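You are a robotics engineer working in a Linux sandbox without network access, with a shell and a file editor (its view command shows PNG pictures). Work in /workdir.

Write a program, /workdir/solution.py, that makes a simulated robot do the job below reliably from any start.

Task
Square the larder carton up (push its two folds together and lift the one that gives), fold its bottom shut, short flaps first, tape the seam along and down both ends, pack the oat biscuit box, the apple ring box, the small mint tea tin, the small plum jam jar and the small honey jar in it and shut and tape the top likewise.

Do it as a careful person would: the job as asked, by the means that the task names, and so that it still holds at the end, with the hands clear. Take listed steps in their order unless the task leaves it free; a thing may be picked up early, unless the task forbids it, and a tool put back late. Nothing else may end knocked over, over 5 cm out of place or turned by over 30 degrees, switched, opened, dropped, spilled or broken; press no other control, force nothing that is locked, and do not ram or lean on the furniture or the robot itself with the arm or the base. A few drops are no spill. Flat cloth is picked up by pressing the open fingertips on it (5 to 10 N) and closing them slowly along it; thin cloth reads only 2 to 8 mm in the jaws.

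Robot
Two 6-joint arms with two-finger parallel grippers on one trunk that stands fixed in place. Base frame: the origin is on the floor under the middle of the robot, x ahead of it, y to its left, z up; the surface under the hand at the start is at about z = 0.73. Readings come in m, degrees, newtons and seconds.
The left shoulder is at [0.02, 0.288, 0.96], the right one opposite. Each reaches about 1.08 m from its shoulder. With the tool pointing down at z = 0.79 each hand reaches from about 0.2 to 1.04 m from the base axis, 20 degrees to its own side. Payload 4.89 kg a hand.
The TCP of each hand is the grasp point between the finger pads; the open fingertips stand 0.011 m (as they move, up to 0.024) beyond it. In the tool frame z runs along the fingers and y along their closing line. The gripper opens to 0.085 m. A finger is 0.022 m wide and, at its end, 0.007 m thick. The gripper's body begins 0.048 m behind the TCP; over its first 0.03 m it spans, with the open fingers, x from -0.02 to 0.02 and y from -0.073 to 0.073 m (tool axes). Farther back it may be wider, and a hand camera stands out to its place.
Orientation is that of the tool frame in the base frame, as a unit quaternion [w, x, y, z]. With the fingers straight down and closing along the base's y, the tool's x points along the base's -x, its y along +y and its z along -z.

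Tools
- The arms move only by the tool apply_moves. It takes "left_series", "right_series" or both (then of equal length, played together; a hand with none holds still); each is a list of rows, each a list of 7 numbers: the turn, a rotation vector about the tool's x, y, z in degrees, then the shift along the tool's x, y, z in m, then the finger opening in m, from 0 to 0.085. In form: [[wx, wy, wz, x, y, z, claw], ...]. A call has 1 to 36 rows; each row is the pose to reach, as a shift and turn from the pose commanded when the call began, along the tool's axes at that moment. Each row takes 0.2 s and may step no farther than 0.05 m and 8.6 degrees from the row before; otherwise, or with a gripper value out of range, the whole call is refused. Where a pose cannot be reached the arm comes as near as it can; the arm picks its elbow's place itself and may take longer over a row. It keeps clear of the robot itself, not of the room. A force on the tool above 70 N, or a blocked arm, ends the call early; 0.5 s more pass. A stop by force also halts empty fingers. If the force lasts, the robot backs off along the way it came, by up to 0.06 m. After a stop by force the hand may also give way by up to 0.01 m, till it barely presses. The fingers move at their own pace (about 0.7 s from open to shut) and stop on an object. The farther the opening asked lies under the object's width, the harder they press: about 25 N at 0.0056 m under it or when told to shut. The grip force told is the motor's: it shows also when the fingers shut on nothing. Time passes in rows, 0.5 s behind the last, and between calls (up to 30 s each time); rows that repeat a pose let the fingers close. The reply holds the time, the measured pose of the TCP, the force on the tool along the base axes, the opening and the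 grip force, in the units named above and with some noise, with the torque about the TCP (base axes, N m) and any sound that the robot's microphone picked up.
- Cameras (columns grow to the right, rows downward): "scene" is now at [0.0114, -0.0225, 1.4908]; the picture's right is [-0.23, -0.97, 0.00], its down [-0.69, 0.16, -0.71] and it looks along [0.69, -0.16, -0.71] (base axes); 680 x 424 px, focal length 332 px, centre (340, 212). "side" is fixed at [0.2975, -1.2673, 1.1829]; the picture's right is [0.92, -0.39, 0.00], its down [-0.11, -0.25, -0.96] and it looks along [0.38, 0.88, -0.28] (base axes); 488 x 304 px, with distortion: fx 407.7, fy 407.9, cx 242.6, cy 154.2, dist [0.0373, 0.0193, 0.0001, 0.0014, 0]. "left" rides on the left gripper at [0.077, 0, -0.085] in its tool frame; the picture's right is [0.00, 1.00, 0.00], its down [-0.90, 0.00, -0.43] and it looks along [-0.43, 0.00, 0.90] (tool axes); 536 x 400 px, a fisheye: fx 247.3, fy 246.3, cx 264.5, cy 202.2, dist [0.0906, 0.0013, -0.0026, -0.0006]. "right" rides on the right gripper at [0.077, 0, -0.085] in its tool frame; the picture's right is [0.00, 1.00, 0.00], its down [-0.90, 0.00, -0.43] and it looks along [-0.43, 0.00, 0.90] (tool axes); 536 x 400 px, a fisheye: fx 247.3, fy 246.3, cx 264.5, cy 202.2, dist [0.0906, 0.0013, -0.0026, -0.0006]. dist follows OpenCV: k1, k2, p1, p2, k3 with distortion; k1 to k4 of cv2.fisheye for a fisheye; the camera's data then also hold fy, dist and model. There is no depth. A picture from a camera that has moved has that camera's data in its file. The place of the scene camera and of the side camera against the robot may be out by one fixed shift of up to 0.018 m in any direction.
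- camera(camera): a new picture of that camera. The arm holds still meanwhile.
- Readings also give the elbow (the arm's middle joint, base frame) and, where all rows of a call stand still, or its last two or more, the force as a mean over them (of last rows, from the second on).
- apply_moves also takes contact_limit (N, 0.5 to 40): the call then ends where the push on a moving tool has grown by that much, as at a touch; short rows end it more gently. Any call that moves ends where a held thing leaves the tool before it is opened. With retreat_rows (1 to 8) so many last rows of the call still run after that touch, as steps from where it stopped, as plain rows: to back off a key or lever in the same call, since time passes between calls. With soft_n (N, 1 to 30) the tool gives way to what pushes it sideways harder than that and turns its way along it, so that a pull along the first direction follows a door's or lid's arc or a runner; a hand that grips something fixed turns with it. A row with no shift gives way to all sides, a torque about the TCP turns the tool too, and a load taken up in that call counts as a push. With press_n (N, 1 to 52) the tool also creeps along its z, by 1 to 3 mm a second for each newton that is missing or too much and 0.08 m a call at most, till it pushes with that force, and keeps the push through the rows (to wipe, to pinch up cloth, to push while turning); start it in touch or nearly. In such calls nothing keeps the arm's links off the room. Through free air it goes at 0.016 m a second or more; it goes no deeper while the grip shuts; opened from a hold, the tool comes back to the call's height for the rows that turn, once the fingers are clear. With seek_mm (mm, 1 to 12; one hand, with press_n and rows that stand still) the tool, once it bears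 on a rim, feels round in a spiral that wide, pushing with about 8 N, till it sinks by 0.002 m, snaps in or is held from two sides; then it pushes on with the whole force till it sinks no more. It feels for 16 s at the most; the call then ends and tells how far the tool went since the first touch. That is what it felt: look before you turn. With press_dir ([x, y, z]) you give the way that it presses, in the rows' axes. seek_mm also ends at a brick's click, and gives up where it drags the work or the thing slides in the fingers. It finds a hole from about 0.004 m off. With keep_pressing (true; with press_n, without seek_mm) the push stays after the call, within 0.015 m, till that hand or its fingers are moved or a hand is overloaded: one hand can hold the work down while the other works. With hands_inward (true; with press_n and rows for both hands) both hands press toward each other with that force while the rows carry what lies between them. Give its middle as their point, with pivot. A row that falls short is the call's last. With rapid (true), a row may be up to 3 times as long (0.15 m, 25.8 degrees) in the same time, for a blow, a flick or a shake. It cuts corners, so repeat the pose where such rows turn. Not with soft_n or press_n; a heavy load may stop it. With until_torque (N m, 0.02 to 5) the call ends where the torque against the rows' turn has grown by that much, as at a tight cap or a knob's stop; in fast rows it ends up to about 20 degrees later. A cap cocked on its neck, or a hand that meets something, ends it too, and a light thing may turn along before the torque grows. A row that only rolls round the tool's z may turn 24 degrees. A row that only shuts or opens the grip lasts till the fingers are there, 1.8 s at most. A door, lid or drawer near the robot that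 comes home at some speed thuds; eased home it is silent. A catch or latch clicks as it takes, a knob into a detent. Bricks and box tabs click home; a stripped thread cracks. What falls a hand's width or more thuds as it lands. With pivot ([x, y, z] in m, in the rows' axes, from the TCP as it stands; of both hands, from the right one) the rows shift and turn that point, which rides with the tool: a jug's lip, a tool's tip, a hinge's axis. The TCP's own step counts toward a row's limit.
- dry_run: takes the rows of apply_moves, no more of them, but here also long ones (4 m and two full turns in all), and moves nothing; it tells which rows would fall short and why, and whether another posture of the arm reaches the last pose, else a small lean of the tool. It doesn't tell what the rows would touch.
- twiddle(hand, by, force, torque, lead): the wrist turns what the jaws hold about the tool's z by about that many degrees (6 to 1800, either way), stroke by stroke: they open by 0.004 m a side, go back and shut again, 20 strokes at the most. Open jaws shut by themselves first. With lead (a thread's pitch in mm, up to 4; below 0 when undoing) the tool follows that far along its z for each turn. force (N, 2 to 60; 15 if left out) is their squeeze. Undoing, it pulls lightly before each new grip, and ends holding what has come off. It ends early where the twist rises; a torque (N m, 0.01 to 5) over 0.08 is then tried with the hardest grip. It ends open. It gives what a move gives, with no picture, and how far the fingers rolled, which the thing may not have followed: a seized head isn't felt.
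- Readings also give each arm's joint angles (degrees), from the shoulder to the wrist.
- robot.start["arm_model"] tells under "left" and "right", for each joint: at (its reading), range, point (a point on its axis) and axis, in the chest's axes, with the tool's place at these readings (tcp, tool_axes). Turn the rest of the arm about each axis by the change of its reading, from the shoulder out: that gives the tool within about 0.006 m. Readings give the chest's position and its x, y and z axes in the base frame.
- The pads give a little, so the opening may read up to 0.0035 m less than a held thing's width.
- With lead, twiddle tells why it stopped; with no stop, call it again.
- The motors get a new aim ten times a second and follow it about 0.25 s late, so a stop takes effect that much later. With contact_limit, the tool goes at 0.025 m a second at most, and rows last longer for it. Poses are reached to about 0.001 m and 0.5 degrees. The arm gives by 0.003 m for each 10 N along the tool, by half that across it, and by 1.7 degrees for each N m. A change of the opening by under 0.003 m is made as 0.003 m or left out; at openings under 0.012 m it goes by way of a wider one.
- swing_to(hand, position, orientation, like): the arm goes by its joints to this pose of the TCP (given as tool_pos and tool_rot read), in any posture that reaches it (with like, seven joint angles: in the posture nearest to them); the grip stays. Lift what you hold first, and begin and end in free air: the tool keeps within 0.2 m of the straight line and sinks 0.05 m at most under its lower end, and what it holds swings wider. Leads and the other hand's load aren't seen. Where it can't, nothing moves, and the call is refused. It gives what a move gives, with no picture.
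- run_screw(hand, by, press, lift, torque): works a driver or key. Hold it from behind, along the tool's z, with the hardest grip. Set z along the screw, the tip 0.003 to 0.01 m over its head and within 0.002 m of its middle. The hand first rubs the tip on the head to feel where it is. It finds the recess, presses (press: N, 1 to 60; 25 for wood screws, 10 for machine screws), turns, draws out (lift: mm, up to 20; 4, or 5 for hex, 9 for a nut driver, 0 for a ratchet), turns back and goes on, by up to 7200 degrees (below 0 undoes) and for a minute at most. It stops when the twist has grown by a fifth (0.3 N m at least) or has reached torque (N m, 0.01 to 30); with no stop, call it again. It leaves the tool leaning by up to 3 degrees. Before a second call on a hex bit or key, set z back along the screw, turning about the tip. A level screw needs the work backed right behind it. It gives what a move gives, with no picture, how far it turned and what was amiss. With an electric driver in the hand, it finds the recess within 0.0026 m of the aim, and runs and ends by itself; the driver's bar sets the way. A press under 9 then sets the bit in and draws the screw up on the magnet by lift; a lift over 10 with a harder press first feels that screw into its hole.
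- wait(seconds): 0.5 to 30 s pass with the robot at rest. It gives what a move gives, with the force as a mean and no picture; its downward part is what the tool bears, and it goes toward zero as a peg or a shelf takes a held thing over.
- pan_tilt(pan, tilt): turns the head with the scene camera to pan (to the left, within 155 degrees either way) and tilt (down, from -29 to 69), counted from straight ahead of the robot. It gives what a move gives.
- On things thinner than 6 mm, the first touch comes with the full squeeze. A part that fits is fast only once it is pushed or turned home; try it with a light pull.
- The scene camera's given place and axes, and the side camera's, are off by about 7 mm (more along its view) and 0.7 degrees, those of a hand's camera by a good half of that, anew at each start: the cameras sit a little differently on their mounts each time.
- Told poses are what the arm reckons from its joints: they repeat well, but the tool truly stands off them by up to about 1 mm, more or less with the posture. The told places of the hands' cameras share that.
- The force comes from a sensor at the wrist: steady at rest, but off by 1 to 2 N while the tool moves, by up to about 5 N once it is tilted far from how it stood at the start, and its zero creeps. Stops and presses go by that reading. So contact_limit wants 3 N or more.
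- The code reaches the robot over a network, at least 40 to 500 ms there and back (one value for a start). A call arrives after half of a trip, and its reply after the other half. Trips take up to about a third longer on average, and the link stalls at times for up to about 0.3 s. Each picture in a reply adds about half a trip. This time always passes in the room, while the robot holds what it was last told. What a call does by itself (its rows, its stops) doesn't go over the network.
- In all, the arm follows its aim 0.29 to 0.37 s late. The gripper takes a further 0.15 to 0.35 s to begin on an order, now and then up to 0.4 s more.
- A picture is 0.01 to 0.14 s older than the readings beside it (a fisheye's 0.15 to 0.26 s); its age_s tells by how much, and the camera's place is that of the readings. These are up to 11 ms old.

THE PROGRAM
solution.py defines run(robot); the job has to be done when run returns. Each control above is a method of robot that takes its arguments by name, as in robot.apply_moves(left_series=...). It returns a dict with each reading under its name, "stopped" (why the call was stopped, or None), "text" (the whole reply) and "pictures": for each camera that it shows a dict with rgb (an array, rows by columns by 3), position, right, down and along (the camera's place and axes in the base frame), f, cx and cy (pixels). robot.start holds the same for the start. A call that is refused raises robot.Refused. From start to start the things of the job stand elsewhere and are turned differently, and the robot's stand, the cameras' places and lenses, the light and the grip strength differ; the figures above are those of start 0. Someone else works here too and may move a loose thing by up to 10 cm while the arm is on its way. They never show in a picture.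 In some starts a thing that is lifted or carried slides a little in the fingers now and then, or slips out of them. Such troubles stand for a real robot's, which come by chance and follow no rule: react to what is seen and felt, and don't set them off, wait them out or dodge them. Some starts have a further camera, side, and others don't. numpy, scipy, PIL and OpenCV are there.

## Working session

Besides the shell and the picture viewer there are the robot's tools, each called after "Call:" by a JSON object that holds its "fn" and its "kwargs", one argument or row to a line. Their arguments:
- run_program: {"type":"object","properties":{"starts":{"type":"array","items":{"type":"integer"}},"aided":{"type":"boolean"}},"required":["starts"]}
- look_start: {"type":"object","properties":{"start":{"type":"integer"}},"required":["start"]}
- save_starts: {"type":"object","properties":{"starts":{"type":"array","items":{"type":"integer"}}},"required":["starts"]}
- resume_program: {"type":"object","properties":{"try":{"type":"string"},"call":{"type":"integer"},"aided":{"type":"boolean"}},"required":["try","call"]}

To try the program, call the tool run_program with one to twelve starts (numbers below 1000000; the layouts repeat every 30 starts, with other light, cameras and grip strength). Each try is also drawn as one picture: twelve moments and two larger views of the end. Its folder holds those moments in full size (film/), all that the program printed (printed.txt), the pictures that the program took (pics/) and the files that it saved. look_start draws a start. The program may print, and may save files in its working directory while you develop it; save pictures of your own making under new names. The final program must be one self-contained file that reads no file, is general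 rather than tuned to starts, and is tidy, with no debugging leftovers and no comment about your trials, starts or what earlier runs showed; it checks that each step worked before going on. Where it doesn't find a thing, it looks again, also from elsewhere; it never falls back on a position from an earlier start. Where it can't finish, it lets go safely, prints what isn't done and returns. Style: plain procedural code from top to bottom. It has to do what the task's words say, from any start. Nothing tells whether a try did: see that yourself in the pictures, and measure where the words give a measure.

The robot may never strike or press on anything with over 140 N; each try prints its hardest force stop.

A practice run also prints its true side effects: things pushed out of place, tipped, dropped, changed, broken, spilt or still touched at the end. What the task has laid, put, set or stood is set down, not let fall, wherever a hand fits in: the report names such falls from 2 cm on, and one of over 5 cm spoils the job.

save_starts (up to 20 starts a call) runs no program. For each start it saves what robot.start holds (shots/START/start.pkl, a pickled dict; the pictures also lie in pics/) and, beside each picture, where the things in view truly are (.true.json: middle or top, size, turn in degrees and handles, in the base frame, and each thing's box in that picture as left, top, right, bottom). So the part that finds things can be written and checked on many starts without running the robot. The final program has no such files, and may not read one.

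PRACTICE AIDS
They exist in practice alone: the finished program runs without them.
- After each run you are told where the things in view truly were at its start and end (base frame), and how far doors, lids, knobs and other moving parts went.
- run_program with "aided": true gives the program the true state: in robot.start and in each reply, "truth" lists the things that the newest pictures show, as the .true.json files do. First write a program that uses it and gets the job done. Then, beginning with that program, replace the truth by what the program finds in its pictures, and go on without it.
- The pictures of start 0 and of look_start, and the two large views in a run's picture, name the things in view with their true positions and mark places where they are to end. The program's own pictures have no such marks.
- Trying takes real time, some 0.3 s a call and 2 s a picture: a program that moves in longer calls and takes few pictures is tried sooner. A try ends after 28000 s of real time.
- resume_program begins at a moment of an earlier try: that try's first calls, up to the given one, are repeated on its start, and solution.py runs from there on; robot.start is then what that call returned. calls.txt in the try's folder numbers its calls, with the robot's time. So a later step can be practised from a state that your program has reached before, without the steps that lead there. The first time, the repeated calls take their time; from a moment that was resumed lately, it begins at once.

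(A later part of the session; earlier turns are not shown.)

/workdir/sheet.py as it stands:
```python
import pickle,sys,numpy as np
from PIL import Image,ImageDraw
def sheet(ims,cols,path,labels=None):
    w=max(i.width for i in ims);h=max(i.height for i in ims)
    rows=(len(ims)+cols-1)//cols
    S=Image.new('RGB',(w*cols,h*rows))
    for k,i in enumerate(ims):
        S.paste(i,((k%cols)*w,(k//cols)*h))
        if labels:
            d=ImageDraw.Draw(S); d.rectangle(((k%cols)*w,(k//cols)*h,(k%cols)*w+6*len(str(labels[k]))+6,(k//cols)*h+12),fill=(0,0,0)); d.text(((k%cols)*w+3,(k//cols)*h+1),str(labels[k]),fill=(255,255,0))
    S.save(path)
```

```bash
cd /workdir && sed -n '/== tape the top/,$p' runs/055_start27/log.txt | grep "roll\|taped\|FAIL\|seam\|in hand:" | sed 's/^ *#//' | cut -c1-150; grep "#55 TEXT" runs/055_start28/log.txt | cut -c1-400; sed -n 44,58p runs/055_start28/calls.txt; python - <<'E'
import glob
from PIL import Image
from sheet import sheet
fs=glob.glob('runs/055_start28/o_05[123]_*')+glob.glob('runs/055_start23/o_02[345]_*')+glob.glob('runs/055_start19/o_0[12][019]_f*')
sheet([Image.open(f).convert('RGB').resize((536,370)) for f in sorted(fs)],3,'/tmp/v.png',[f[9:] for f in sorted(fs)])
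E
```

```text
347 1173s in hand: 40.0 [-54.7 -17.3 0.2086] 0.8408 
349 1178s seam: 0.001 0.5664 tape 0.002 0.5335 
351 1183s roll: (0.095 0 90 28 7) [-0.815 1.3 4.7] 0.0219 [-0 -41.0 0] 
352 1185s roll: (0.095 0 90 28 7) [-1.3 0.6713 7.6] 0.0219 [-0 -41.0 -1.6] 
356 1194s roll: (0.1134 -0.058 0 -20 4) [4.0 -0.0308 -0.6] 0.0224 [-0 -1.0 -1.2]  heard: rip
357 1197s roll: (0.1134 -0.023 0 -20 6.5) [4.4 -0.7258 -1.2] 0.0227 [-0.0738 -1.0 -1.2]  heard: snap, rip
359 1211s roll: (0.085 0 90 28 8) [-0.2827 -0.0079 4.0] 0.0219 [-0.0738 -1.0 -1.2]  heard: rip, rip | rip
360 1216s roll: (0.02 0 90 30 5) [-0.6674 -1.4 0.8] 0.0219 [-0.0738 -1.0 -1.2]  heard: rip, rip
366 1229s roll: (0.02 0 90 30 8) [-0.5497 -0.5813 4.9] 0.0219 [-0.0738 -1.0 -1.2]  heard: rip
367 1230s roll: (0.02 0 90 30 8) [-1.5 -0.5362 8.7] 0.0219 [-0.0738 -1.0 -3.6] 
369 1245s roll: (-0.1284 0 90 62 5) [-0.9382 -1.9 -1.0] 0.0219 [-0.0738 -1.0 -3.0]  heard: rip, rip, rip, rip | rip, rip
370 1248s roll: (-0.1134 -0.017 180 62 3) [-2.0 -0.1966 -2.1] 0.0219 [-4.1 -1.0 -3.0] 
371 1249s roll: (-0.1134 -0.017 180 62 5) [-4.3 -0.6152 -1.2] 0.0219 [-4.1 -1.0 -3.0] 
372 1252s roll: (-0.1134 -0.058 180 62 6.5) [-4.7 -1.6 -1.0] 0.0224 [-3.5 -1.0 -3.0] 
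373 1256s roll: (-0.1134 -0.058 180 50 5) [-4.3 -1.0 -2.1] 0.0224 [-3.5 -1.0 -3.0]  heard: snap, rip
378 1271s in hand: 38.6 [-54.6 -14.6 -2.0] 0.8047  heard: snap
387 1300s taped: 0.04217 1.2 
FAILED at #387 tape the top: Failed('the tape does not go down the near end') @tape:1111 check_tape:1098
408 1370s in hand: 40.3 [-54.8 -16.9 -0.7065] 0.8366 
410 1375s seam: -0.024 0.1652 tape 0.0015 0.5098 
412 1381s roll: (0.095 0 90 28 7) [-0.5145 0.765 6.6] 0.0224 [-0 -40.0 0] 
416 1390s roll: (0.1134 -0.058 0 -20 4) [3.1 -0.0625 0.3] 0.0224 [0 0 -0.2834]  heard: rip
417 1394s roll: (0.1134 -0.023 0 -20 6.5) [5.2 0.6982 -1.3] 0.0227 [-1.7 -0 -0.2834]  heard: snap, rip
419 1408s roll: (0.085 0 90 28 8) [-0.8196 -1.2 4.9] 0.0224 [-1.7 -0 -0.2834]  heard: rip | rip
420 1413s roll: (0.02 0 90 30 5) [-1.5 -0.6738 0.4] 0.0224 [-1.7 -0 -0.2834]  heard: rip, rip
426 1426s roll: (0.02 0 90 30 8) [-0.7794 0.051 3.8] 0.0224 [-1.7 -0 -0.2834] 
427 1427s roll: (0.02 0 90 30 8) [-2.3 -0.2712 9.0] 0.0224 [-1.7 0 -3.5] 
429 1441s roll: (-0.1284 0 90 62 5) [-0.2577 -0.9968 -1.0] 0.0224 [-1.7 0 -2.7]  heard: rip, rip, rip, rip, rip | rip, rip
430 1444s roll: (-0.1134 -0.017 180 62 3) [-2.3 -0.4815 -0.3] 0.0219 [-5.7 -0 -2.7] 
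431 1445s roll: (-0.1134 -0.017 180 62 5) [-3.3 -0.0136 0.6] 0.0219 [-5.7 -0 -2.7] 
432 1449s roll: (-0.1134 -0.058 180 62 6.5) [-5.6 -1.1 -0.2] 0.0224 [-4.3 -0 -2.7]  heard: rip, snap, rip
433 1452s roll: (-0.1134 -0.058 180 50 5) [-3.6 -1.2 -1.6] 0.0224 [-4.3 -0 -2.7] 
434 1455s roll: (-0.1134 -0.058 180 42 5) [-6.5 0.2592 0] 0.0224 [-4.3 -0 -2.7]  heard: snap
439 1470s in hand: 39.6 [-54.2 -14.5 -5.2] 0.7718 
448 1499s taped: 0.0241 1.2 
  #55 TEXT time_s: 148.2 left_tool_pos: [0.3612, 0.5044, 1.1043] left_tool_rot: [0.0, 0.002, 1.0, 0.001] left_contact_force: [0.3, 0.2, -0.3] left_wrist_torque: [-0.04, 0.03, 0.0] left_width: 0.0848 left_grip_force: 0.1 left_joint angles: [-41.0, -29.5, 0.0, 117.1, 87.7, 90.1, -41.1] left_elbow: [-0.0938, 0.27
44 131.4 s apply_moves
45 133.8 s apply_moves
46 135.3 s apply_moves
47 138.3 s apply_moves
48 140.4 s apply_moves
49 143.5 s apply_moves
50 145.0 s apply_moves
51 145.1 s camera
52 145.3 s camera
53 145.6 s camera
54 147.2 s apply_moves
55 148.2 s apply_moves
56 149.7 s apply_moves
57 149.8 s camera
58 150.0 s camera
```

View /tmp/v.png

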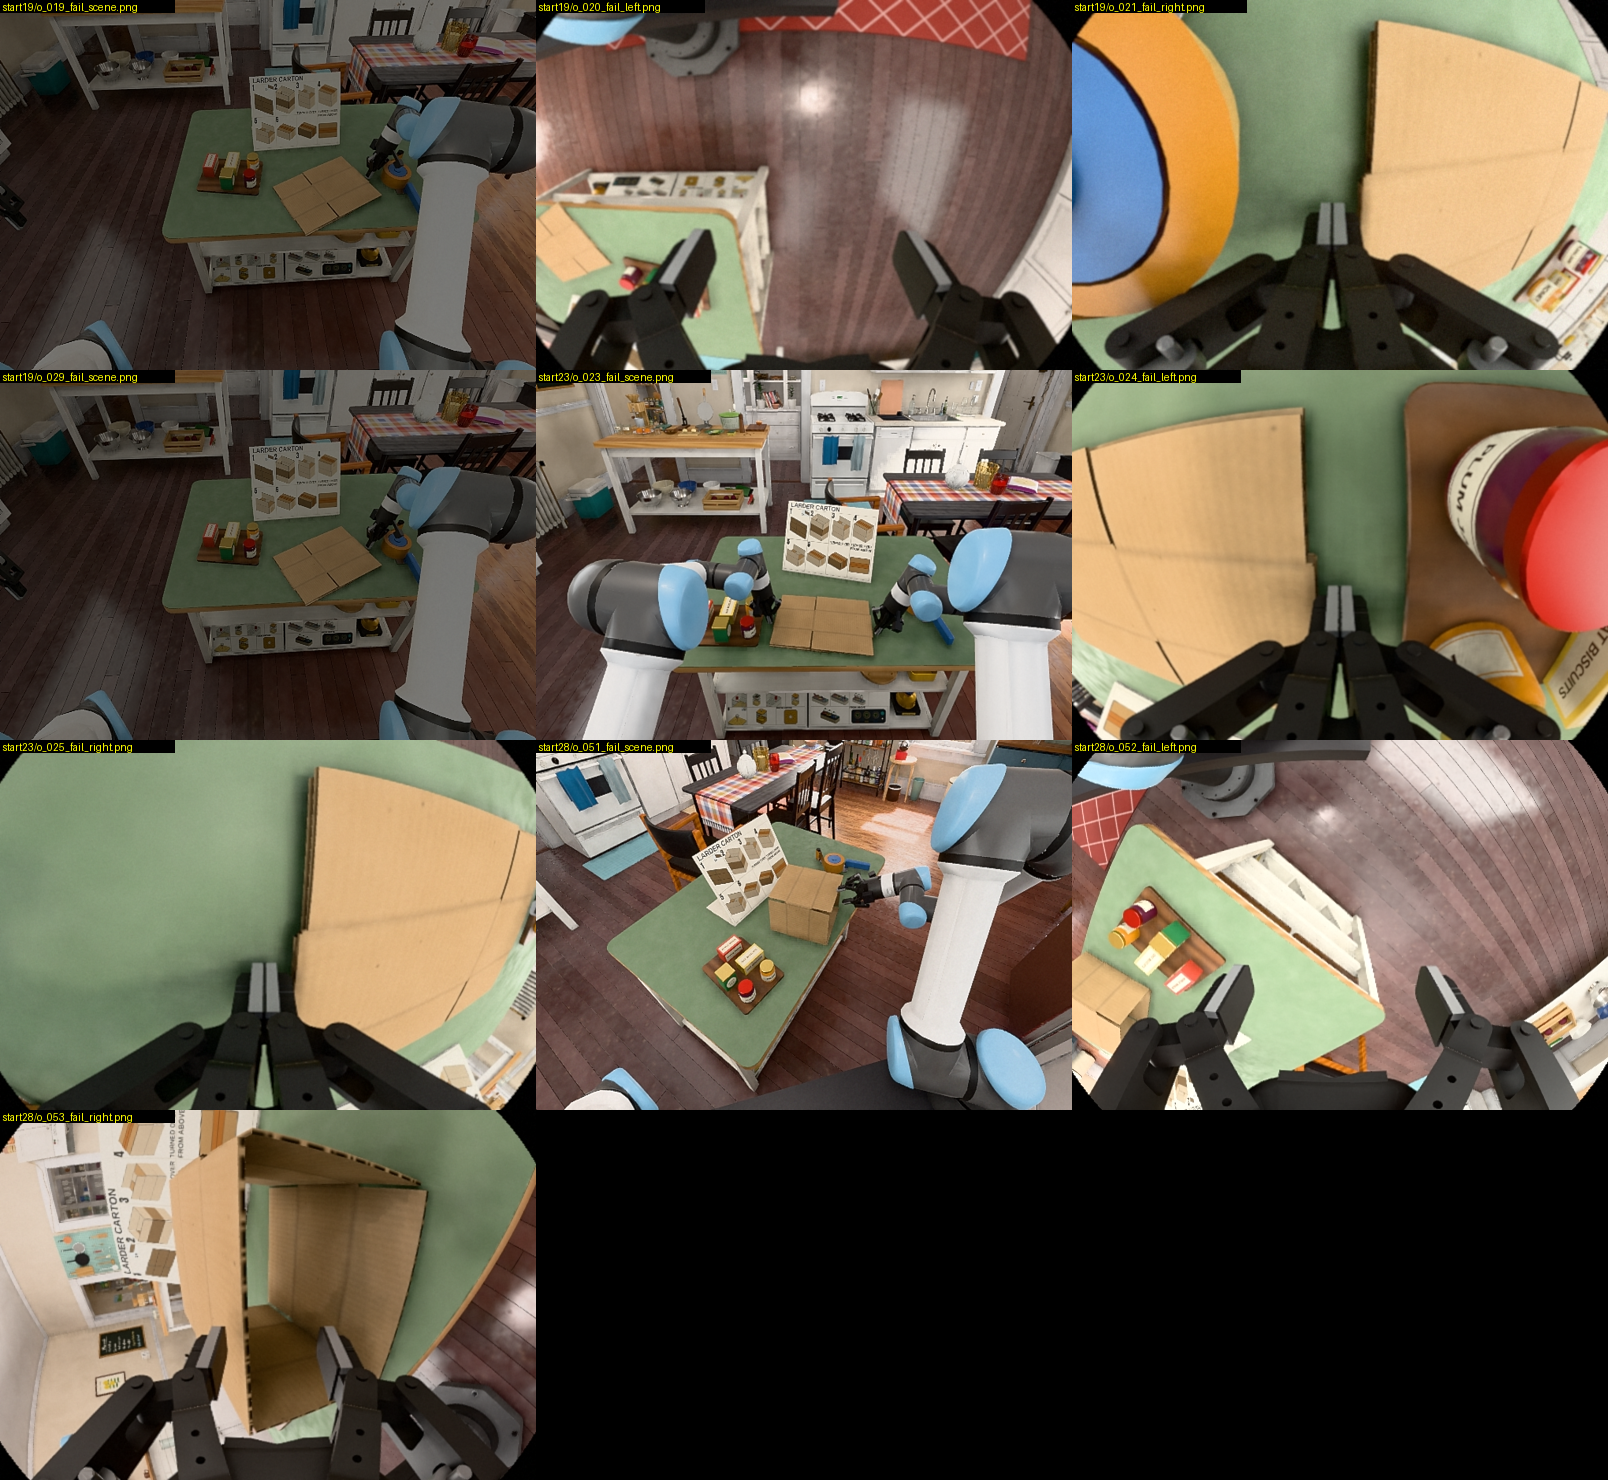

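```bash
cd /workdir && ls && wc -l src/*.py && cat solution.py && cat dev.py && cat strip.py && cat build.sh
```

```text
__pycache__
build.sh
cam.py
coarse.pkl
data.py
dev.py
ed.py
exp_edge.py
exp_long.py
exp_looks.py
exp_square.py
exp_stand.py
exp_tape1.py
fake.py
fakeall.sh
final.py
g1.py
g10.py
g11.py
g2.py
g3.py
g4.py
g5.py
g6.py
g7.py
g8.py
g9.py
lay.py
leaf.pkl
lib.py
main.py
ov.py
pics
rec.py
runs
sheet.py
shots
show.py
solution.py
src
start0
strip.py
t_fit.py
t_leaf.py
t_left.py
t_table.py
tru.py
vis.py
walls.py
work.pkl
  253 src/a_base.py
  203 src/b_sight.py
  102 src/c_find.py
  268 src/d_carton.py
  287 src/e_tape.py
  164 src/f_pack.py
   79 src/g_run.py
 1356 total
import sys
sys.path.insert(0, '/workdir')
import dev
from main import *

def run(robot):
    dev.start(robot)
    dev.steps()
import sys, os, pickle, time, traceback, glob, re
sys.path.insert(0, '/workdir')
import numpy as np, cv2
from PIL import Image
import main as M
from main import STATE, A
np.set_printoptions(suppress=True, precision=4, linewidth=200)
LOG = open('log.txt', 'w')
say = print
def print(*a, **k):
    say(*a, file=LOG, flush=True)
    if D.get('loud'): say(*a, flush=True)
D = {'n': 0, 'truth': {}, 'shots': {}, 'sounds': [], 'k': 0}

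class Proxy:
    def __init__(self, robot):
        self.robot, self.start, self.Refused = robot, robot.start, robot.Refused
    def __getattr__(self, name):
        def call(**kw):
            r = getattr(self.robot, name)(**kw)
            if name != 'dry_run': D['n'] += 1
            D['t'] = r.get('time_s', D.get('t'))
            m = re.search(r'heard[^:]*: ?([^\n]*)', r.get('text', ''))
            if m: D['sounds'].append(m.group(1)[:60])
            if name == 'apply_moves' and re.search('short|reach|limit|itself', r['text']) and not r.get('stopped'): print(f"  #{D['n']} TEXT", r['text'][:300].replace('\n', ' '))
            if r.get('stopped') and 'as much as' not in r['stopped']: print(f"  #{D['n']} STOP", r['stopped'][:200])
            if name == 'camera' and r.get('truth'):
                t = r['truth']; D['truth'] = {x['name']: x for x in (t['things'] if isinstance(t, dict) else t)}
                for n, x in D['truth'].items():
                    if 'now' in x or 'goal' in n or 'inside' in n or 'centre' not in x: continue
                    was = D.setdefault('was', {}).get(n); D['was'][n] = x['centre']
                    if was and np.linalg.norm(np.subtract(was, x['centre'])) > 0.006: print(f"     moved {n[-12:]} by {fmt(np.subtract(x['centre'], was))} to {x['centre']} {x.get('yaw')} {x.get('tilt')}")
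            return r
        return call

def fmt(v):
    if isinstance(v, (float, np.floating)): return f'{v:.4g}' if abs(v) < 1 else f'{v:.1f}'
    if isinstance(v, np.ndarray): return '[' + ' '.join(fmt(float(np.round(x, 4))) for x in v.ravel()) + ']'
    if isinstance(v, (list, tuple)): return '(' + ' '.join(map(fmt, v)) + ')'
    if isinstance(v, dict): return '{' + ', '.join(f'{k[:5]}:{fmt(x)}' for k, x in v.items()) + '}'
    return str(v)

def hinges():
    T = D['truth']
    return ' '.join(f"{''.join(w[0] for w in n.split()[2:])}={t['now']:.0f}" for n, t in sorted(T.items()) if 'now' in t) + ' ' + \
        ' '.join(f"{t['centre']} {t['yaw']} {t['tilt']}" for n, t in T.items() if n == 'larder carton')

def overlay(view, body, pose):
    im = view['rgb'].copy()
    for parts in body.values():
        c, r = M.pixels(view, sum(M.outline(view, [M.placed(p, pose) for p in parts], 0.5, 100)) / 2)
        for a, b in zip(c, r): cv2.circle(im, (int(round(a)), int(round(b))), 0, (255, 0, 255), -1)
    return im

def shoot(*cams):
    for c in cams:
        if c in STATE['robot'].start.get('pictures', {}) or c != 'side':
            try: STATE['robot'].camera(camera=c)
            except Exception as e: print('no', c)
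            if D['truth'] and c == 'scene': print('     truth', hinges())

def note(tag, *vals, view=None, body=None, pose=None, image=None):
    snd = (' heard: ' + ' | '.join(D['sounds'])) if D['sounds'] else ''
    D['sounds'] = []
    print(f"  #{D['n']} {D.get('t', 0):.0f}s {tag}:", *map(fmt, vals), snd, flush=True)
    if view is not None:
        if pose is None: pose = next(v for v in vals if isinstance(v, np.ndarray))
        image = overlay(view, body, pose)
        if D['truth'] and tag in ('carton',): print('     truth', hinges())
        for name in ['tape gun'] * (tag == 'gun') + [v for v in vals if isinstance(v, str)]:
            for n, t in D['truth'].items():
                if name in n and 'goal' not in n: print('     truth', n, t.get('centre'), t.get('yaw'))
    if image is not None:
        Image.fromarray(image).save(f"o_{D['n']:03d}_{tag.replace(' ', '_')}.png")
    shoot(*D['shots'].get(tag, ()))

def checkpoint(tag, **kw):
    pickle.dump(({k: v for k, v in STATE.items() if k not in ('robot', 'reply')}, D['n'], D['k'], kw), open(f"state_{D['n']}.pkl", 'wb'))
    print(f"== {tag} (call {D['n']}, {D.get('t', 0):.0f}s, cpu {time.process_time():.0f})", flush=True)

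develop = M.develop
M.develop = lambda p: dict(develop(p), rgb=p['rgb'])
M.note, M.checkpoint = note, checkpoint

def start(robot, resume=None, shots={}, loud=False):
    D['loud'] = loud
    M.begin(Proxy(robot)) if not resume else None
    D['shots'] = shots
    if resume:
        run, n = resume
        state, D['n'], D['k'], kw = pickle.load(open(glob.glob(f'/workdir/runs/{run}*/state_{n}.pkl')[0], 'rb'))
        STATE.update({'heard': '', 'put down': {}, 'tabs': set(), 'push': 43, **state}, robot=Proxy(robot), reply=robot.start)
        return kw

def steps(until=None):
    while D['k'] < len(M.STEPS):
        name, step = M.STEPS[D['k']]
        checkpoint(name)
        if name == until: return
        for _ in range(3):
            if attempt(step, name): break
            M.back_off()
        else:
            say('GAVE UP', name); return
        D['k'] += 1
    checkpoint('end'); say('DONE', D.get('t'))

def attempt(step, name=''):
    try:
        step()
        return True
    except Exception as e:
        at = ' '.join(f'{f.name}:{f.lineno}' for f in traceback.extract_tb(e.__traceback__)[1:])
        print(f"FAILED at #{D['n']} {name}: {e!r} @{at}")
        if not D.get('loud'): say(f"#{D['n']} {name}: {str(e)[:90]}")
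        for c in ('scene', 'left', 'right'):
            Image.fromarray(STATE['robot'].camera(camera=c)['pictures'][c]['rgb']).save(f"o_{D['n']:03d}_fail_{c}.png")
        print('     truth', hinges())
M.print = print

def where(tag, *hands):
    for h in hands or ('left', 'right'):
        p, R, _ = M.read_aim(h); r = STATE['reply']
        print(f"  #{D['n']} {tag} {h} p={fmt(p)} err={fmt((p - STATE[h][0]) * 1000)} rot={fmt(M.turn_between(STATE[h][1], R))} F={fmt(M.force(h))} w={r[h + '_width']} q={np.round(r[h + '_joint angles']).astype(int)}")

def trace(*cams):
    play = M.play
    def traced(way, **kw):
        out = play(way, **kw)
        where('', *way[0]); shoot(*cams)
        return out
    M.play = traced

def dry(hand, *aims):
    p, R, _ = STATE[hand]
    rows = [[*M.turn_between(R, a[1]).tolist(), *(R.T @ (a[0] - p)).tolist(), float(a[2])] for a in aims]
    r = STATE['robot'].dry_run(**{hand + '_series': rows})
    return r.get('text', r) if isinstance(r, dict) else r
"""main.py without the development hooks -> final.py"""
import re
s = open('/workdir/main.py').read()
s = s[:s.index('\n\ndef note(')]
s = re.sub(r'(?m)^ *(note|checkpoint)\(.*\n', '', s)
open('/workdir/final.py', 'w').write(s)
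compile(s, 'final.py', 'exec')
#!/bin/sh
cat /workdir/src/*.py > /workdir/main.py
```

```bash
cd /workdir && cat src/a_base.py src/b_sight.py
```

```text
"""Square a flat carton up, shut and tape its bottom, pack five groceries, shut and tape its top.

Lengths are in metres and angles in degrees. A pose on the table is (x, y, yaw). The carton's
own x runs along its seam, away from the left arm. A hand's aim is (position, axes, opening).
"""
from functools import partial
from itertools import product

import cv2
import numpy as np
from scipy.optimize import minimize
from scipy.spatial.transform import Rotation

A = np.array
X, Y, UP = np.eye(3)
TABLE = 0.73
BOARD = 0.01
CLEAR = 1.07
OPEN = 0.085
BASE = {'left': A([0.06, 0.42, 0.96]), 'right': A([0.06, -0.42, 0.96])}
JOINT_RANGE = A([[-165, 165], [-90, 107], [18, 159], [-61, 268], [15, 165], [-172, 172]])
CAMERA_IN_TOOL = A([0.077, 0, -0.085])

# The carton: inner half sizes, flaps, and the creases' distances from the middle of the walls.
HALF_X, HALF_Y, FLAP, CARD = 0.11, 0.075, 0.075, 0.0034
SHORT_CREASE, LONG_CREASE = 0.0465, 0.0505
MIDDLE = {'bottom': 0.8557, 'top': 0.7822}
FLOOR = TABLE + 2 * CARD
WORK_YAW = -45

# The tape gun as it lies: x from handle to nose, z up from its middle.
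GUN_MIDDLE = 0.029
GUN_GRIP = A([-0.053, -0.017, -0.002])
GUN_NOSE = A([0.153, -0.051, -0.029])
ROLLER = A([0.142, -0.051, -0.001])
ROLLER_RADIUS = 0.012
GUN_SLANT = 42
TAB = 0.058

# The goods: length, width, height, whether round, and their places in the carton (x, side).
GOODS = {
    'oat biscuit box': (0.095, 0.05, 0.042, False, -0.049, -1),
    'apple ring box': (0.085, 0.045, 0.05, False, 0.054, -1),
    'mint tea tin': (0.051, 0.051, 0.068, False, 0.0, 1),
    'plum jam jar': (0.052, 0.052, 0.062, True, -0.064, 1),
    'honey jar': (0.052, 0.052, 0.062, True, 0.064, 1),
}

STATE = {}


class Failed(Exception):
    """A step did not work."""


# ---------------------------------------------------------------- geometry

def unit(v):
    return A(v, float) / np.linalg.norm(v)


def level(v):
    return unit([v[0], v[1], 0])


def cos(angle):
    return np.cos(np.radians(angle))


def sin(angle):
    return np.sin(np.radians(angle))


def rot(axis, angle):
    return Rotation.from_rotvec(unit(axis) * angle, degrees=True).as_matrix()


def turn_between(first, second):
    return Rotation.from_matrix(first.T @ second).as_rotvec(degrees=True)


def frame(fingers, camera):
    """Tool axes with the fingers along one direction and the camera toward another."""
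    z = unit(fingers)
    x = unit(camera - z * np.dot(camera, z))
    return np.column_stack([x, np.cross(z, x), z])


def placed(points, pose, height=TABLE):
    return A(points, float) @ rot(UP, pose[2]).T + [pose[0], pose[1], height]


def axes_of(pose):
    return rot(UP, pose[2]).T[:2]


def tip_at(point, axes, opening=0.0, across=(0, 0)):
    """The aim that brings the fingertips, or a point across their end, to this point."""
    beyond = np.sqrt(0.05715 ** 2 - (opening / 2 - 0.0062) ** 2) - 0.0333
    return point - axes @ [*across, beyond], axes, opening


def shifted(aim, shift):
    return aim[0] + shift, aim[1], aim[2]


def joints_for(hand, position, axes):
    """The six joint angles for a tool pose, or None where the arm cannot take it."""
    side = np.sign(BASE[hand][1])
    z = axes[:, 2]
    wrist = position - 0.242 * z - BASE[hand]
    heading = np.degrees(np.arctan2(wrist[1], wrist[0]) + side * np.arcsin(min(1, 0.134 / np.hypot(*wrist[:2]))))
    out, across = rot(UP, heading).T[:2]
    link = np.cross(across, unit(np.dot(z, across) * across - z))
    x, y = np.dot(wrist - 0.1 * link, out), wrist[2] - 0.1 * link[2]
    bend = (x * x + y * y - 0.425 ** 2 - 0.392 ** 2) / (2 * 0.425 * 0.392)
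    if abs(bend) > 1:
        return None
    elbow = np.arccos(bend)
    lift = np.arctan2(x, y) - np.arctan2(0.392 * np.sin(elbow), 0.425 + 0.392 * bend)
    pitch = (lift + elbow - np.arctan2(-link[2], np.dot(link, out)) + 1.33) % (2 * np.pi) - 1.33
    roll = np.arctan2(side * np.dot(np.cross(link, axes[:, 0]), z), -np.dot(link, axes[:, 0]))
    return np.append(-side * heading, np.degrees([lift, elbow, pitch, np.arccos(-side * np.dot(z, across)), roll]))


def pose_for(hand, joints):
    side = np.sign(BASE[hand][1])
    out, across = rot(UP, -side * joints[0]).T[:2]
    lift, forearm = joints[1], joints[1] + joints[2]
    link = cos(forearm - joints[3]) * out - sin(forearm - joints[3]) * UP
    z = -side * cos(joints[4]) * across - sin(joints[4]) * np.cross(link, across)
    arm = (0.425 * sin(lift) + 0.392 * sin(forearm)) * out + (0.425 * cos(lift) + 0.392 * cos(forearm)) * UP
    return BASE[hand] + arm - side * 0.134 * across + 0.1 * link + 0.242 * z, frame(z, rot(-side * z, joints[5]) @ -link)


def reaches(hand, *aims):
    """Whether the arm can go through these aims without a jump of its wrist."""
    before = None
    for aim in aims:
        joints = joints_for(hand, *aim[:2])
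        if joints is None or np.any(joints < JOINT_RANGE[:, 0]) or np.any(joints > JOINT_RANGE[:, 1]):
            return False
        if before is not None and abs(joints[5] - before[5]) > 180:
            return False
        before = joints
    return True


def first_in_reach(hand, choices, aims_for):
    for choice in choices:
        if reaches(hand, *aims_for(choice)):
            return choice
    raise Failed(f'the {hand} hand cannot reach')


# ---------------------------------------------------------------- motion

def read_aim(hand):
    reply = STATE['reply']
    w, x, y, z = reply[hand + '_tool_rot']
    return A(reply[hand + '_tool_pos'], float), Rotation.from_quat([x, y, z, w]).as_matrix(), STATE[hand][2]


def force(hand):
    return A(STATE['reply'][hand + '_contact_force'], float)


def rows_along(way, step, turn):
    rows = [{hand: STATE[hand] for hand in way[0]}]
    for goal in way:
        start = rows[-1]
        turns = {hand: turn_between(start[hand][1], goal[hand][1]) for hand in goal}
        count = max(max(np.linalg.norm(goal[hand][0] - start[hand][0]) / step, np.linalg.norm(turns[hand]) / turn, 1) for hand in goal)
        for share in np.linspace(0, 1, int(np.ceil(count - 1e-6)) + 1)[1:]:
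            rows.append({hand: (start[hand][0] + share * (goal[hand][0] - start[hand][0]),
                                start[hand][1] @ Rotation.from_rotvec(share * turns[hand], degrees=True).as_matrix(),
                                goal[hand][2]) for hand in goal})
    return rows[1:]


def play(way, step=0.04, turn=8.0, hold=0, touch=None):
    """Take one or both hands through a list of {hand: aim}. Tells whether a touch ended it."""
    rows = rows_along(way, step, turn)
    rows += rows[-1:] * hold
    while rows:
        part, rows = rows[:36], rows[36:]
        call = {'contact_limit': touch} if touch else {}
        for hand in part[0]:
            position, axes, _ = STATE[hand]
            call[hand + '_series'] = [[*turn_between(axes, row[hand][1]).tolist(), *(axes.T @ (row[hand][0] - position)).tolist(),
                                       float(row[hand][2])] for row in part]
        STATE['reply'] = STATE['robot'].apply_moves(**call)
        STATE.update(part[-1])
        STATE['heard'] += STATE['reply']['text'].partition('heard')[2].partition('\n')[0]
        stop = STATE['reply']['stopped']
        for hand in part[0]:
            position, axes, _ = read_aim(hand)
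            slack = 0.003 if f'{hand} hand out of reach' in STATE['reply']['text'] else 0.04
            if np.linalg.norm(position - STATE[hand][0]) > slack or np.linalg.norm(turn_between(axes, STATE[hand][1])) > 10:
                stop = stop or f'the {hand} hand cannot reach'
        if stop:
            STATE.update({hand: read_aim(hand) for hand in part[0]})
            if 'as much as was asked' in stop:
                return True
            if 'left the tool' not in stop:
                raise Failed(stop)
            if any(hand in stop for hand in STATE['put down']):
                STATE['put down'] = {}
                raise Failed('it slipped out of the fingers')
            done = np.argmin([sum(np.linalg.norm(row[hand][0] - STATE[hand][0]) for hand in row) for row in part])
            rows = rows_along(part[done:] + rows, step, turn)
    return False


def move(hand, *aims, **options):
    return play([{hand: aim} for aim in aims], **options)


def nudge(hand, shift, **options):
    return move(hand, shifted(STATE[hand], shift), **options)


def set_jaws(hand, opening):
    move(hand, (*STATE[hand][:2], opening), hold=3)
    return STATE['reply'][hand + '_width']


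def raised(hand, aim, height):
    """The aim brought up to a height, and toward the shoulder as far as the reach needs."""
    lift = UP * max(0, height - aim[0][2])
    home = level(BASE[hand] - aim[0])
    return first_in_reach(hand, (shifted(aim, lift + pull * home) for pull in np.arange(0, 0.3, 0.01)), lambda a: [a])


def travel(hand, aim, height=CLEAR, hold=0):
    """Up, across by the joints, and down to the aim."""
    start, end = raised(hand, STATE[hand], height), raised(hand, aim, height)
    first, last = joints_for(hand, *start[:2]), joints_for(hand, *end[:2])
    way = [start]
    for share in np.linspace(0, 1, 120)[1:-1]:
        position, axes = pose_for(hand, first + share * (last - first))
        if np.linalg.norm(position - way[-1][0]) > 0.034 or np.linalg.norm(turn_between(way[-1][1], axes)) > 6.4:
            way.append((position, axes, aim[2]))
    move(hand, *way, end, aim, step=0.045, turn=8.4, hold=hold)


def park(*hands):
    for hand in hands:
        aim = BASE[hand] * [6, 1.2, 1.15], frame(-UP, -X), OPEN
        if np.linalg.norm(STATE[hand][0] - aim[0]) > 0.01:
            travel(hand, aim)


# ---------------------------------------------------------------- sight

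def within(values, low, high, soft):
    return np.clip(np.minimum(values - low, high - values) / soft + 0.5, 0, 1).astype(np.float32)


def develop(picture):
    """A picture's camera data and colour layers. Colours count relative to the green table."""
    rgb = np.log(cv2.GaussianBlur(picture['rgb'].astype(np.float32), (0, 0), 0.7) + 4)
    red, blue, light = rgb[..., 0] - rgb[..., 1], rgb[..., 2] - rgb[..., 1], rgb[..., 1]
    green = (red < 0.02) & (red > -0.3) & (blue < -0.12) & (blue > -0.45) & (light > 3.6)
    usual = [np.median(layer[green]) for layer in (red, blue, light)] if green.sum() > 1500 else (-0.12, -0.26, 5.0)
    red, blue, light = red - usual[0], blue - usual[1], light - usual[2]
    lit = within(light, -1.7, 9, 0.4)
    return {
        'eye': A(picture['position'], float),
        'axes': np.column_stack([picture['right'], picture['down'], picture['along']]),
        'focal': (picture['f'], picture.get('fy', picture['f'])),
        'centre': (picture['cx'], picture['cy']),
        'fisheye': picture['dist'] if picture.get('model') == 'fisheye' else None,
        'table': within(red, -0.2, 0.13, 0.06) * within(blue, -0.2, 0.13, 0.06) * lit,
        'card': within(red, 0.16, 0.65, 0.2) * within(blue, -0.7, 0.07, 0.14) * lit,
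        'blue': within(blue - red, 0.42, 9, 0.3) * lit,
        'orange': np.clip(2 * (red - blue), 0, 2.2).astype(np.float32) * lit,
        'tape': within(blue, -9, -0.22, 0.1) * within(red, 0.4, 1.2, 0.1),
        'red': within(red + blue, 0.6, 9, 0.2) * within(light + red, 0.1, 9, 0.2),
        'white': within(blue, 0.08, 0.5, 0.06) * within(light, 0.15, 9, 0.1),
        'bright': (3 * light + 1.5 * red).astype(np.float32),
    }


def remounted(view, error):
    """The view with its camera shifted and turned on its mount."""
    return dict(view, eye=view['eye'] + view['axes'] @ error[:3],
                axes=view['axes'] @ Rotation.from_rotvec(error[3:], degrees=True).as_matrix())


def snap(camera):
    view = remounted(develop(STATE['robot'].camera(camera=camera)['pictures'][camera]), STATE['mount'][camera])
    return dict(view, eye=view['eye'] + STATE['scene shift']) if camera == 'scene' else view


def look(hand, target, height, swivel=35):
    """Bring a hand's camera over a point, as nearly as the arm reaches, and take a picture."""
    out = level(target - BASE[hand])

    def aim(pull):
        eye = target + UP * height - out * pull
        axes = frame(target - eye, rot(UP, -swivel * np.sign(BASE[hand][1])) @ out) @ rot(Y, 10)
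        return eye - axes @ CAMERA_IN_TOOL, axes, OPEN
    travel(hand, first_in_reach(hand, map(aim, np.arange(0, 0.5, 0.02)), lambda a: [a]), hold=2)
    return snap(hand)


def pixels(view, points):
    seen = (points - view['eye']).astype(np.float32) @ view['axes'].astype(np.float32)
    if view['fisheye'] is None:
        scale = 1 / np.maximum(seen[..., 2], 1e-3)
    else:
        off = np.hypot(seen[..., 0], seen[..., 1]) + 1e-9
        angle = np.arctan2(off, seen[..., 2])
        scale = angle * np.polyval([*view['fisheye'][::-1], 1], angle * angle) / off
    return [(view['centre'][i] + view['focal'][i] * scale * seen[..., i]).astype(np.float32) for i in (0, 1)]


def sample(view, layer, points):
    """A layer's values where these points appear; nan outside the picture."""
    columns, rows = pixels(view, points.reshape(-1, points.shape[-2], 3))
    return cv2.remap(view[layer], columns, rows, cv2.INTER_LINEAR, borderValue=np.nan).reshape(points.shape[:-1])


def outline(view, parts, gap, count):
    """About count points so many pixels inside and outside the outline that these convex parts show together."""
    ahead = unit(parts[0].mean(0) - view['eye'])
    across = frame(ahead, view['axes'][:, 0])[:, :2]
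    hulls = []
    for rays in (part - view['eye'] for part in parts):
        hulls.append(rays[cv2.convexHull((rays @ across / (rays @ ahead)[:, None]).astype(np.float32), returnPoints=False).ravel()])
    first, second = np.vstack(hulls), np.vstack([np.roll(hull, -1, 0) for hull in hulls])
    outward = np.cross(second, first)
    spans = np.linalg.norm(outward, axis=1) + 1e-12
    outward /= spans[:, None]
    run = np.append(0, np.cumsum(spans / np.sum(first * second, axis=1)))
    at = (np.arange(count * len(parts)) + 0.5) / (count * len(parts)) * run[-1]
    edge = np.searchsorted(run, at) - 1
    points = first[edge] + (second - first)[edge] * ((at - run[edge]) / np.diff(run)[edge])[:, None]
    step = outward[edge] * gap / view['focal'][0] * np.linalg.norm(points, axis=1)[:, None]
    starts = np.cumsum([0] + [len(hull) for hull in hulls[:-1]])
    shown = (np.maximum.reduceat((points + step) @ outward.T, starts, axis=1) > 0).all(1)
    return view['eye'] + (points - step)[shown], view['eye'] + (points + step)[shown]


def agreement(view, body, pose, gap=3, count=160, shifts=0):
    """How well a body, {layer: convex parts}, matches the picture at this pose: up to 1."""
    scores = []
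    for layer, parts in body.items():
        inside, outside = (sample(view, layer, rim + shifts) for rim in outline(view, [placed(part, pose) for part in parts], gap, count))
        scores.append(np.nan_to_num(np.clip(inside - outside, -0.3, 1)).mean(-1))
    return np.mean(scores, axis=0)


def polish(score, start, steps):
    size = len(steps)
    options = {'initial_simplex': np.vstack([np.zeros(size), np.eye(size)]), 'xatol': 0.04, 'adaptive': True}
    best = minimize(lambda v: -score(start + v * A(steps)), np.zeros(size), method='Nelder-Mead', options=options)
    return start + best.x * A(steps)


def search(view, body, guess, span, turn, step):
    """The best pose of a body within span and turn of a guess, and its agreement."""
    pose = A(guess, float)
    corners = corners_of(body)
    size = np.hypot(corners[:, 0], corners[:, 1]).max()
    pixel = np.linalg.norm(placed(corners, pose).mean(0) - view['eye']) / view['focal'][0]
    for _ in range(2):
        line = np.arange(-span, span + step / 2, step)
        shifts = box(line, line, [0])
        yaws = pose[2] + np.linspace(-turn, turn, 2 * int(np.radians(turn) * size / step / 1.5 + 0.5) + 1)
        scores = A([agreement(view, body, [*pose[:2], yaw], max(1.5, step / pixel), 40, shifts[:, None]) for yaw in yaws])
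        i, j = np.unravel_index(scores.argmax(), scores.shape)
        pose = np.append(pose[:2] + shifts[j, :2], yaws[i])
        span, turn, step = 2 * step, min(turn, np.degrees(3 * step / size)), step / 2
    pose = polish(lambda p: agreement(view, body, p, 1.5), pose, [0.002, 0.002, np.degrees(0.002 / size)])
    return pose, agreement(view, body, pose)


# ---------------------------------------------------------------- the things' shapes

def box(xs, ys, zs):
    return np.stack(np.meshgrid(xs, ys, zs, indexing='ij'), -1).reshape(-1, 3).astype(float)


def slab(half_x, half_y, *heights):
    return box([-half_x, half_x], [-half_y, half_y], heights)


def disc(x, y, radius, *heights):
    return A([[x + radius * cos(angle), y + radius * sin(angle), z] for angle in range(0, 360, 15) for z in heights])


def corners_of(body):
    return np.vstack([part for parts in body.values() for part in parts])


def lying_carton(angle, shut=False):
    """The carton on a long wall, its short walls raised by this angle; origin under that wall."""
    near, far = LONG_CREASE + FLAP, LONG_CREASE + (CARD if shut else FLAP)
    half = HALF_X + CARD * sin(angle)
    lower = box([-half, half], [-near, far], [0, CARD])
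    return {'card': [np.vstack([lower, lower + [2 * HALF_Y * cos(angle), 0, 2 * HALF_Y * sin(angle) + CARD]])]}


def standing_carton(end, skew=0, far=0, near=0, left=0, right=0):
    """The carton with that end up, skewed and with its short and long flaps folded by these angles."""
    middle = MIDDLE[end] - TABLE
    parts = [slab(HALF_X, HALF_Y, 0, 2 * CARD)] if end == 'top' else []
    for side, short, long in ((1, far, left), (-1, near, right)):
        parts += [part * [side, side, 1] for part in (
            box([HALF_X, HALF_X + CARD], [-HALF_Y, HALF_Y], [0, middle + SHORT_CREASE]),
            box([-HALF_X, HALF_X], [HALF_Y, HALF_Y + CARD], [0, middle + LONG_CREASE]),
            box([0, CARD], [CARD - HALF_Y, HALF_Y - CARD], [0, FLAP]) @ rot(Y, short) + [HALF_X, 0, middle + SHORT_CREASE],
            box([-HALF_X, HALF_X], [0, CARD], [0, FLAP]) @ rot(X, -long) + [0, HALF_Y, middle + LONG_CREASE])]
    return {'card': [part @ [[1, 0, 0], [sin(skew), cos(skew), 0], [0, 0, 1]] for part in parts]}


FLAT_CARTON = {'card': [np.vstack([box([-0.11], [-0.1255, 0.1255], [0, CARD]), box([-0.111], [-0.1215, 0.1215], [0.007]),
                                   box([0.04, 0.259], [-0.1255, 0.1255], [0.0125]), box([0.259], [-0.1215, 0.1215], [0.005])])]}
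GUN = {'blue': [disc(0.036, 0.008, 0.0365, 0.0515), box([-0.153, -0.032], [-0.028, -0.006], [0.009, 0.049])],
       'orange': [disc(0.036, 0.008, 0.0545, 0.008, 0.0535)]}
TAPE_WEB = [np.vstack([disc(*ROLLER[:2], ROLLER_RADIUS, -0.024, 0.024), box([0.084], [0.033], [-0.024, 0.024])])]


def top_of(name, stand):
    """What shows of one of the goods from above, where it stands this high over the table."""
    length, width, height = GOODS[name][:3]
    top = stand + height
    if name == 'apple ring box':
        return {'red': [slab(length / 2, width / 2, top)], 'bright': [slab(length / 2 - 0.005, width / 2 - 0.0057, top)]}
    if GOODS[name][3]:
        return {'red' if name == 'plum jam jar' else 'bright': [disc(0, 0, 0.0235, top)]}
    rim = 0.0014 if name == 'mint tea tin' else 0
    return {'bright': [slab(length / 2 - rim, width / 2 - rim, top)]}


def find_goods(view, names, near, span):
    """{name: (pose, height of what it stands on, agreement)}. Each is blotted out once found."""
    view = dict(view, red=view['red'].copy(), bright=view['bright'].copy())
    found = {}
    for name in sorted(names, key=['apple ring box', 'plum jam jar', 'oat biscuit box', 'mint tea tin', 'honey jar'].index):
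        length, width, _, is_round = GOODS[name][:4]
        turn = 0 if is_round else 45 if length == width else 90
        pose, _ = search(view, top_of(name, BOARD), [*near[:2], 0], span, turn, 0.004)
        ring = placed(disc(0, 0, length / 2 + 0.012, 0), pose)
        stand = 0 if np.nanmean(sample(view, 'table', ring)) > 0.55 else BOARD
        pose, score = search(view, top_of(name, stand), pose, 0.008, min(turn, 4), 0.002)
        if score > 0.55:
            found[name] = pose, stand, score
            rim = np.column_stack(pixels(view, outline(view, [placed(corners_of(top_of(name, stand)), pose)], 2, 40)[1]))
            for layer in ('red', 'bright'):
                cv2.fillConvexPoly(view[layer], cv2.convexHull(rim.astype(np.int32)), float('nan'))
    return found
```

```bash
cd /workdir && cat src/c_find.py
```

```text
# ---------------------------------------------------------------- finding things

def scene_views():
    """Pictures from the head with the arms out of the way: as it stands, then turned aside."""
    park('left', 'right')
    yield snap('scene')
    for pan in (-35, 10, -15):
        STATE['robot'].pan_tilt(pan=pan, tilt=45)
        yield snap('scene')


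def find_on_table(name, body, yaw, turn):
    for view in scene_views():
        poses = [search(view, body, [0.8, y, yaw], 0.3, turn, 0.012) for y in (-0.6, -0.1)]
        pose, score = max(poses, key=lambda found: found[1])
        if score > 0.55:
            return pose
    raise Failed(f'the {name} is not to be seen')


def fit_carton(view, shape, angles):
    fit = np.append(search(view, shape(*angles), STATE['carton'], 0.12, 24, 0.008)[0], angles)
    for gap in (10, 5, 2):
        fit = polish(lambda v: agreement(view, shape(*v[3:]), v, gap, 60) - 1e-5 * np.sum((v[3:] - angles) ** 2),
                     fit, gap * A([8e-4, 8e-4, 0.3] + [1] * len(angles)))
    return agreement(view, shape(*fit[3:]), fit), fit


def find_carton(shape, *states):
    """Look for the carton near where it last was. Each state is a guess at its shape's angles. Gives pose and angles."""
    states = states or [()]
    corners = corners_of(shape(*states[0]))
    top = corners[:, 2].max()
    for swivel in (35, -80, 150):
        middle = placed((corners.min(0) + corners.max(0)) * [0.5, 0.5, 0], STATE['carton'], TABLE + top)
        view = look('right', middle, 0.34 - 0.45 * top, swivel)
        score, fit = max((fit_carton(view, shape, angles) for angles in states), key=lambda found: found[0])
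        note('carton', fit, score, view=view, body=shape(*fit[3:]))
        if score > 0.55:
            moved = np.linalg.norm(fit[:2] - STATE['carton'][:2])
            STATE['carton'] = fit[:3]
            if moved < 0.05:
                return fit[:3], fit[3:]
    raise Failed('the carton is not as expected')


def calibrate():
    """Find how the right camera sits on its mount from three views of the flat carton."""
    for _ in range(3):
        guess = find_on_table('flat carton', FLAT_CARTON, -90, 90)
        STATE['mount']['right'] = np.zeros(6)
        views = [look('right', placed([0.074, 0, 0], guess), height, swivel) for swivel, height in ((175, 0.38), (-80, 0.36), (35, 0.31))]
        singly = [search(view, FLAT_CARTON, guess, 0.04, 6, 0.008) for view in views]
        fit = np.append(np.mean([pose for pose, _ in singly], 0), np.zeros(6))

        def together(v, gap):
            return [agreement(remounted(view, v[3:]), FLAT_CARTON, v[:3], gap) for view in views]
        for gap in (8, 4, 2):
            fit = polish(lambda v: sum(together(v, gap)), fit, gap * A([7e-4, 7e-4, 0.2] + [7e-4] * 3 + [0.13] * 3))
        note('calibration', fit[:3], fit[3:6] * 1000, fit[6:], together(fit, 3), [s for _, s in singly])
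        if all(score > max(0.35, 0.85 * alone) for score, (_, alone) in zip(together(fit, 3), singly)) and np.abs(fit[3:6]).max() < 0.02:
            STATE['carton'], STATE['mount']['right'] = fit[:3], fit[3:]
            STATE['scene shift'] = STATE['scene shift'] + np.append(fit[:2] - guess[:2], 0)
            return
    raise Failed('the views of the flat carton do not agree')


def table_map(view):
    """Points on the table's plane, and which of them are table top, bare table, leaflet and red goods."""
    grid = box(np.arange(0.3, 1.3, 0.01), np.arange(-0.9, 0.7, 0.01), [TABLE]).reshape(100, 160, 3)
    bare, white = (sample(view, layer, grid) > 0.5 for layer in ('table', 'white'))
    _, labels, sizes, _ = cv2.connectedComponentsWithStats(cv2.erode(bare.astype(np.uint8), np.ones((2, 2))))
    large = (labels > 0) & (sizes[labels, 4] > 0.06 * sizes[1:, 4].max())
    top = cv2.fillConvexPoly(np.zeros(bare.shape, np.uint8), cv2.convexHull(cv2.findNonZero(large.astype(np.uint8))), 1) > 0
    leaflet = cv2.morphologyEx((white & top).astype(np.uint8), cv2.MORPH_CLOSE, np.ones((9, 9)))
    leaflet = cv2.morphologyEx(leaflet, cv2.MORPH_OPEN, np.ones((9, 9))) > 0
    red = (sample(view, 'red', grid + UP * 0.06) > 0.5) & top
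    return {'grid': grid, 'top': top, 'bare': bare & top, 'leaflet': leaflet, 'red': red}


def distance_to(mask, points):
    """How far these points are from the marked part of the table's map."""
    distances = cv2.distanceTransform((~mask).astype(np.uint8), cv2.DIST_L2, 5) * 0.01
    cells = np.clip(np.round((points[..., :2] - [0.3, -0.9]) / 0.01), 0, A(mask.shape) - 1).astype(int)
    return distances[cells[..., 0], cells[..., 1]]


def choose_work_place(table, flat):
    """A place for the standing carton: on the table, clear of other things, near both arms."""
    local = (table['grid'] - [*flat[:2], 0]) @ rot(UP, flat[2])
    carton = (np.abs(local[..., 0] - 0.074) < 0.21) & (np.abs(local[..., 1]) < 0.15) & table['top']
    spots = table['grid'][table['bare'] | carton]
    foot = spots[:, None] + placed(box([-0.115, 0, 0.115], [-0.08, 0, 0.08], [0]), [0, 0, WORK_YAW], 0)
    tall = spots[:, None] + placed([[0.26, 0.03, 0], [0.115, 0.14, 0], [-0.115, 0.14, 0]], [0, 0, WORK_YAW], 0)
    free = distance_to(table['top'] & ~table['bare'] & ~carton, foot)
    lacks = [(12, 0.02 - distance_to(~table['top'], foot) + distance_to(table['top'], foot)),
             (12, 0.02 - distance_to(table['leaflet'], tall)), (4, 0.07 - free), (1.2, 0.15 - free),
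             (2, np.linalg.norm(spots[:, None, :2] - BASE['left'][:2], axis=2) - 1.02)]
    cost = np.linalg.norm(spots[:, :2] - [0.66, -0.17], axis=1) + sum(weight * np.maximum(0, lack).max(1) for weight, lack in lacks)
    return np.append(spots[cost.argmin(), :2], WORK_YAW)
```

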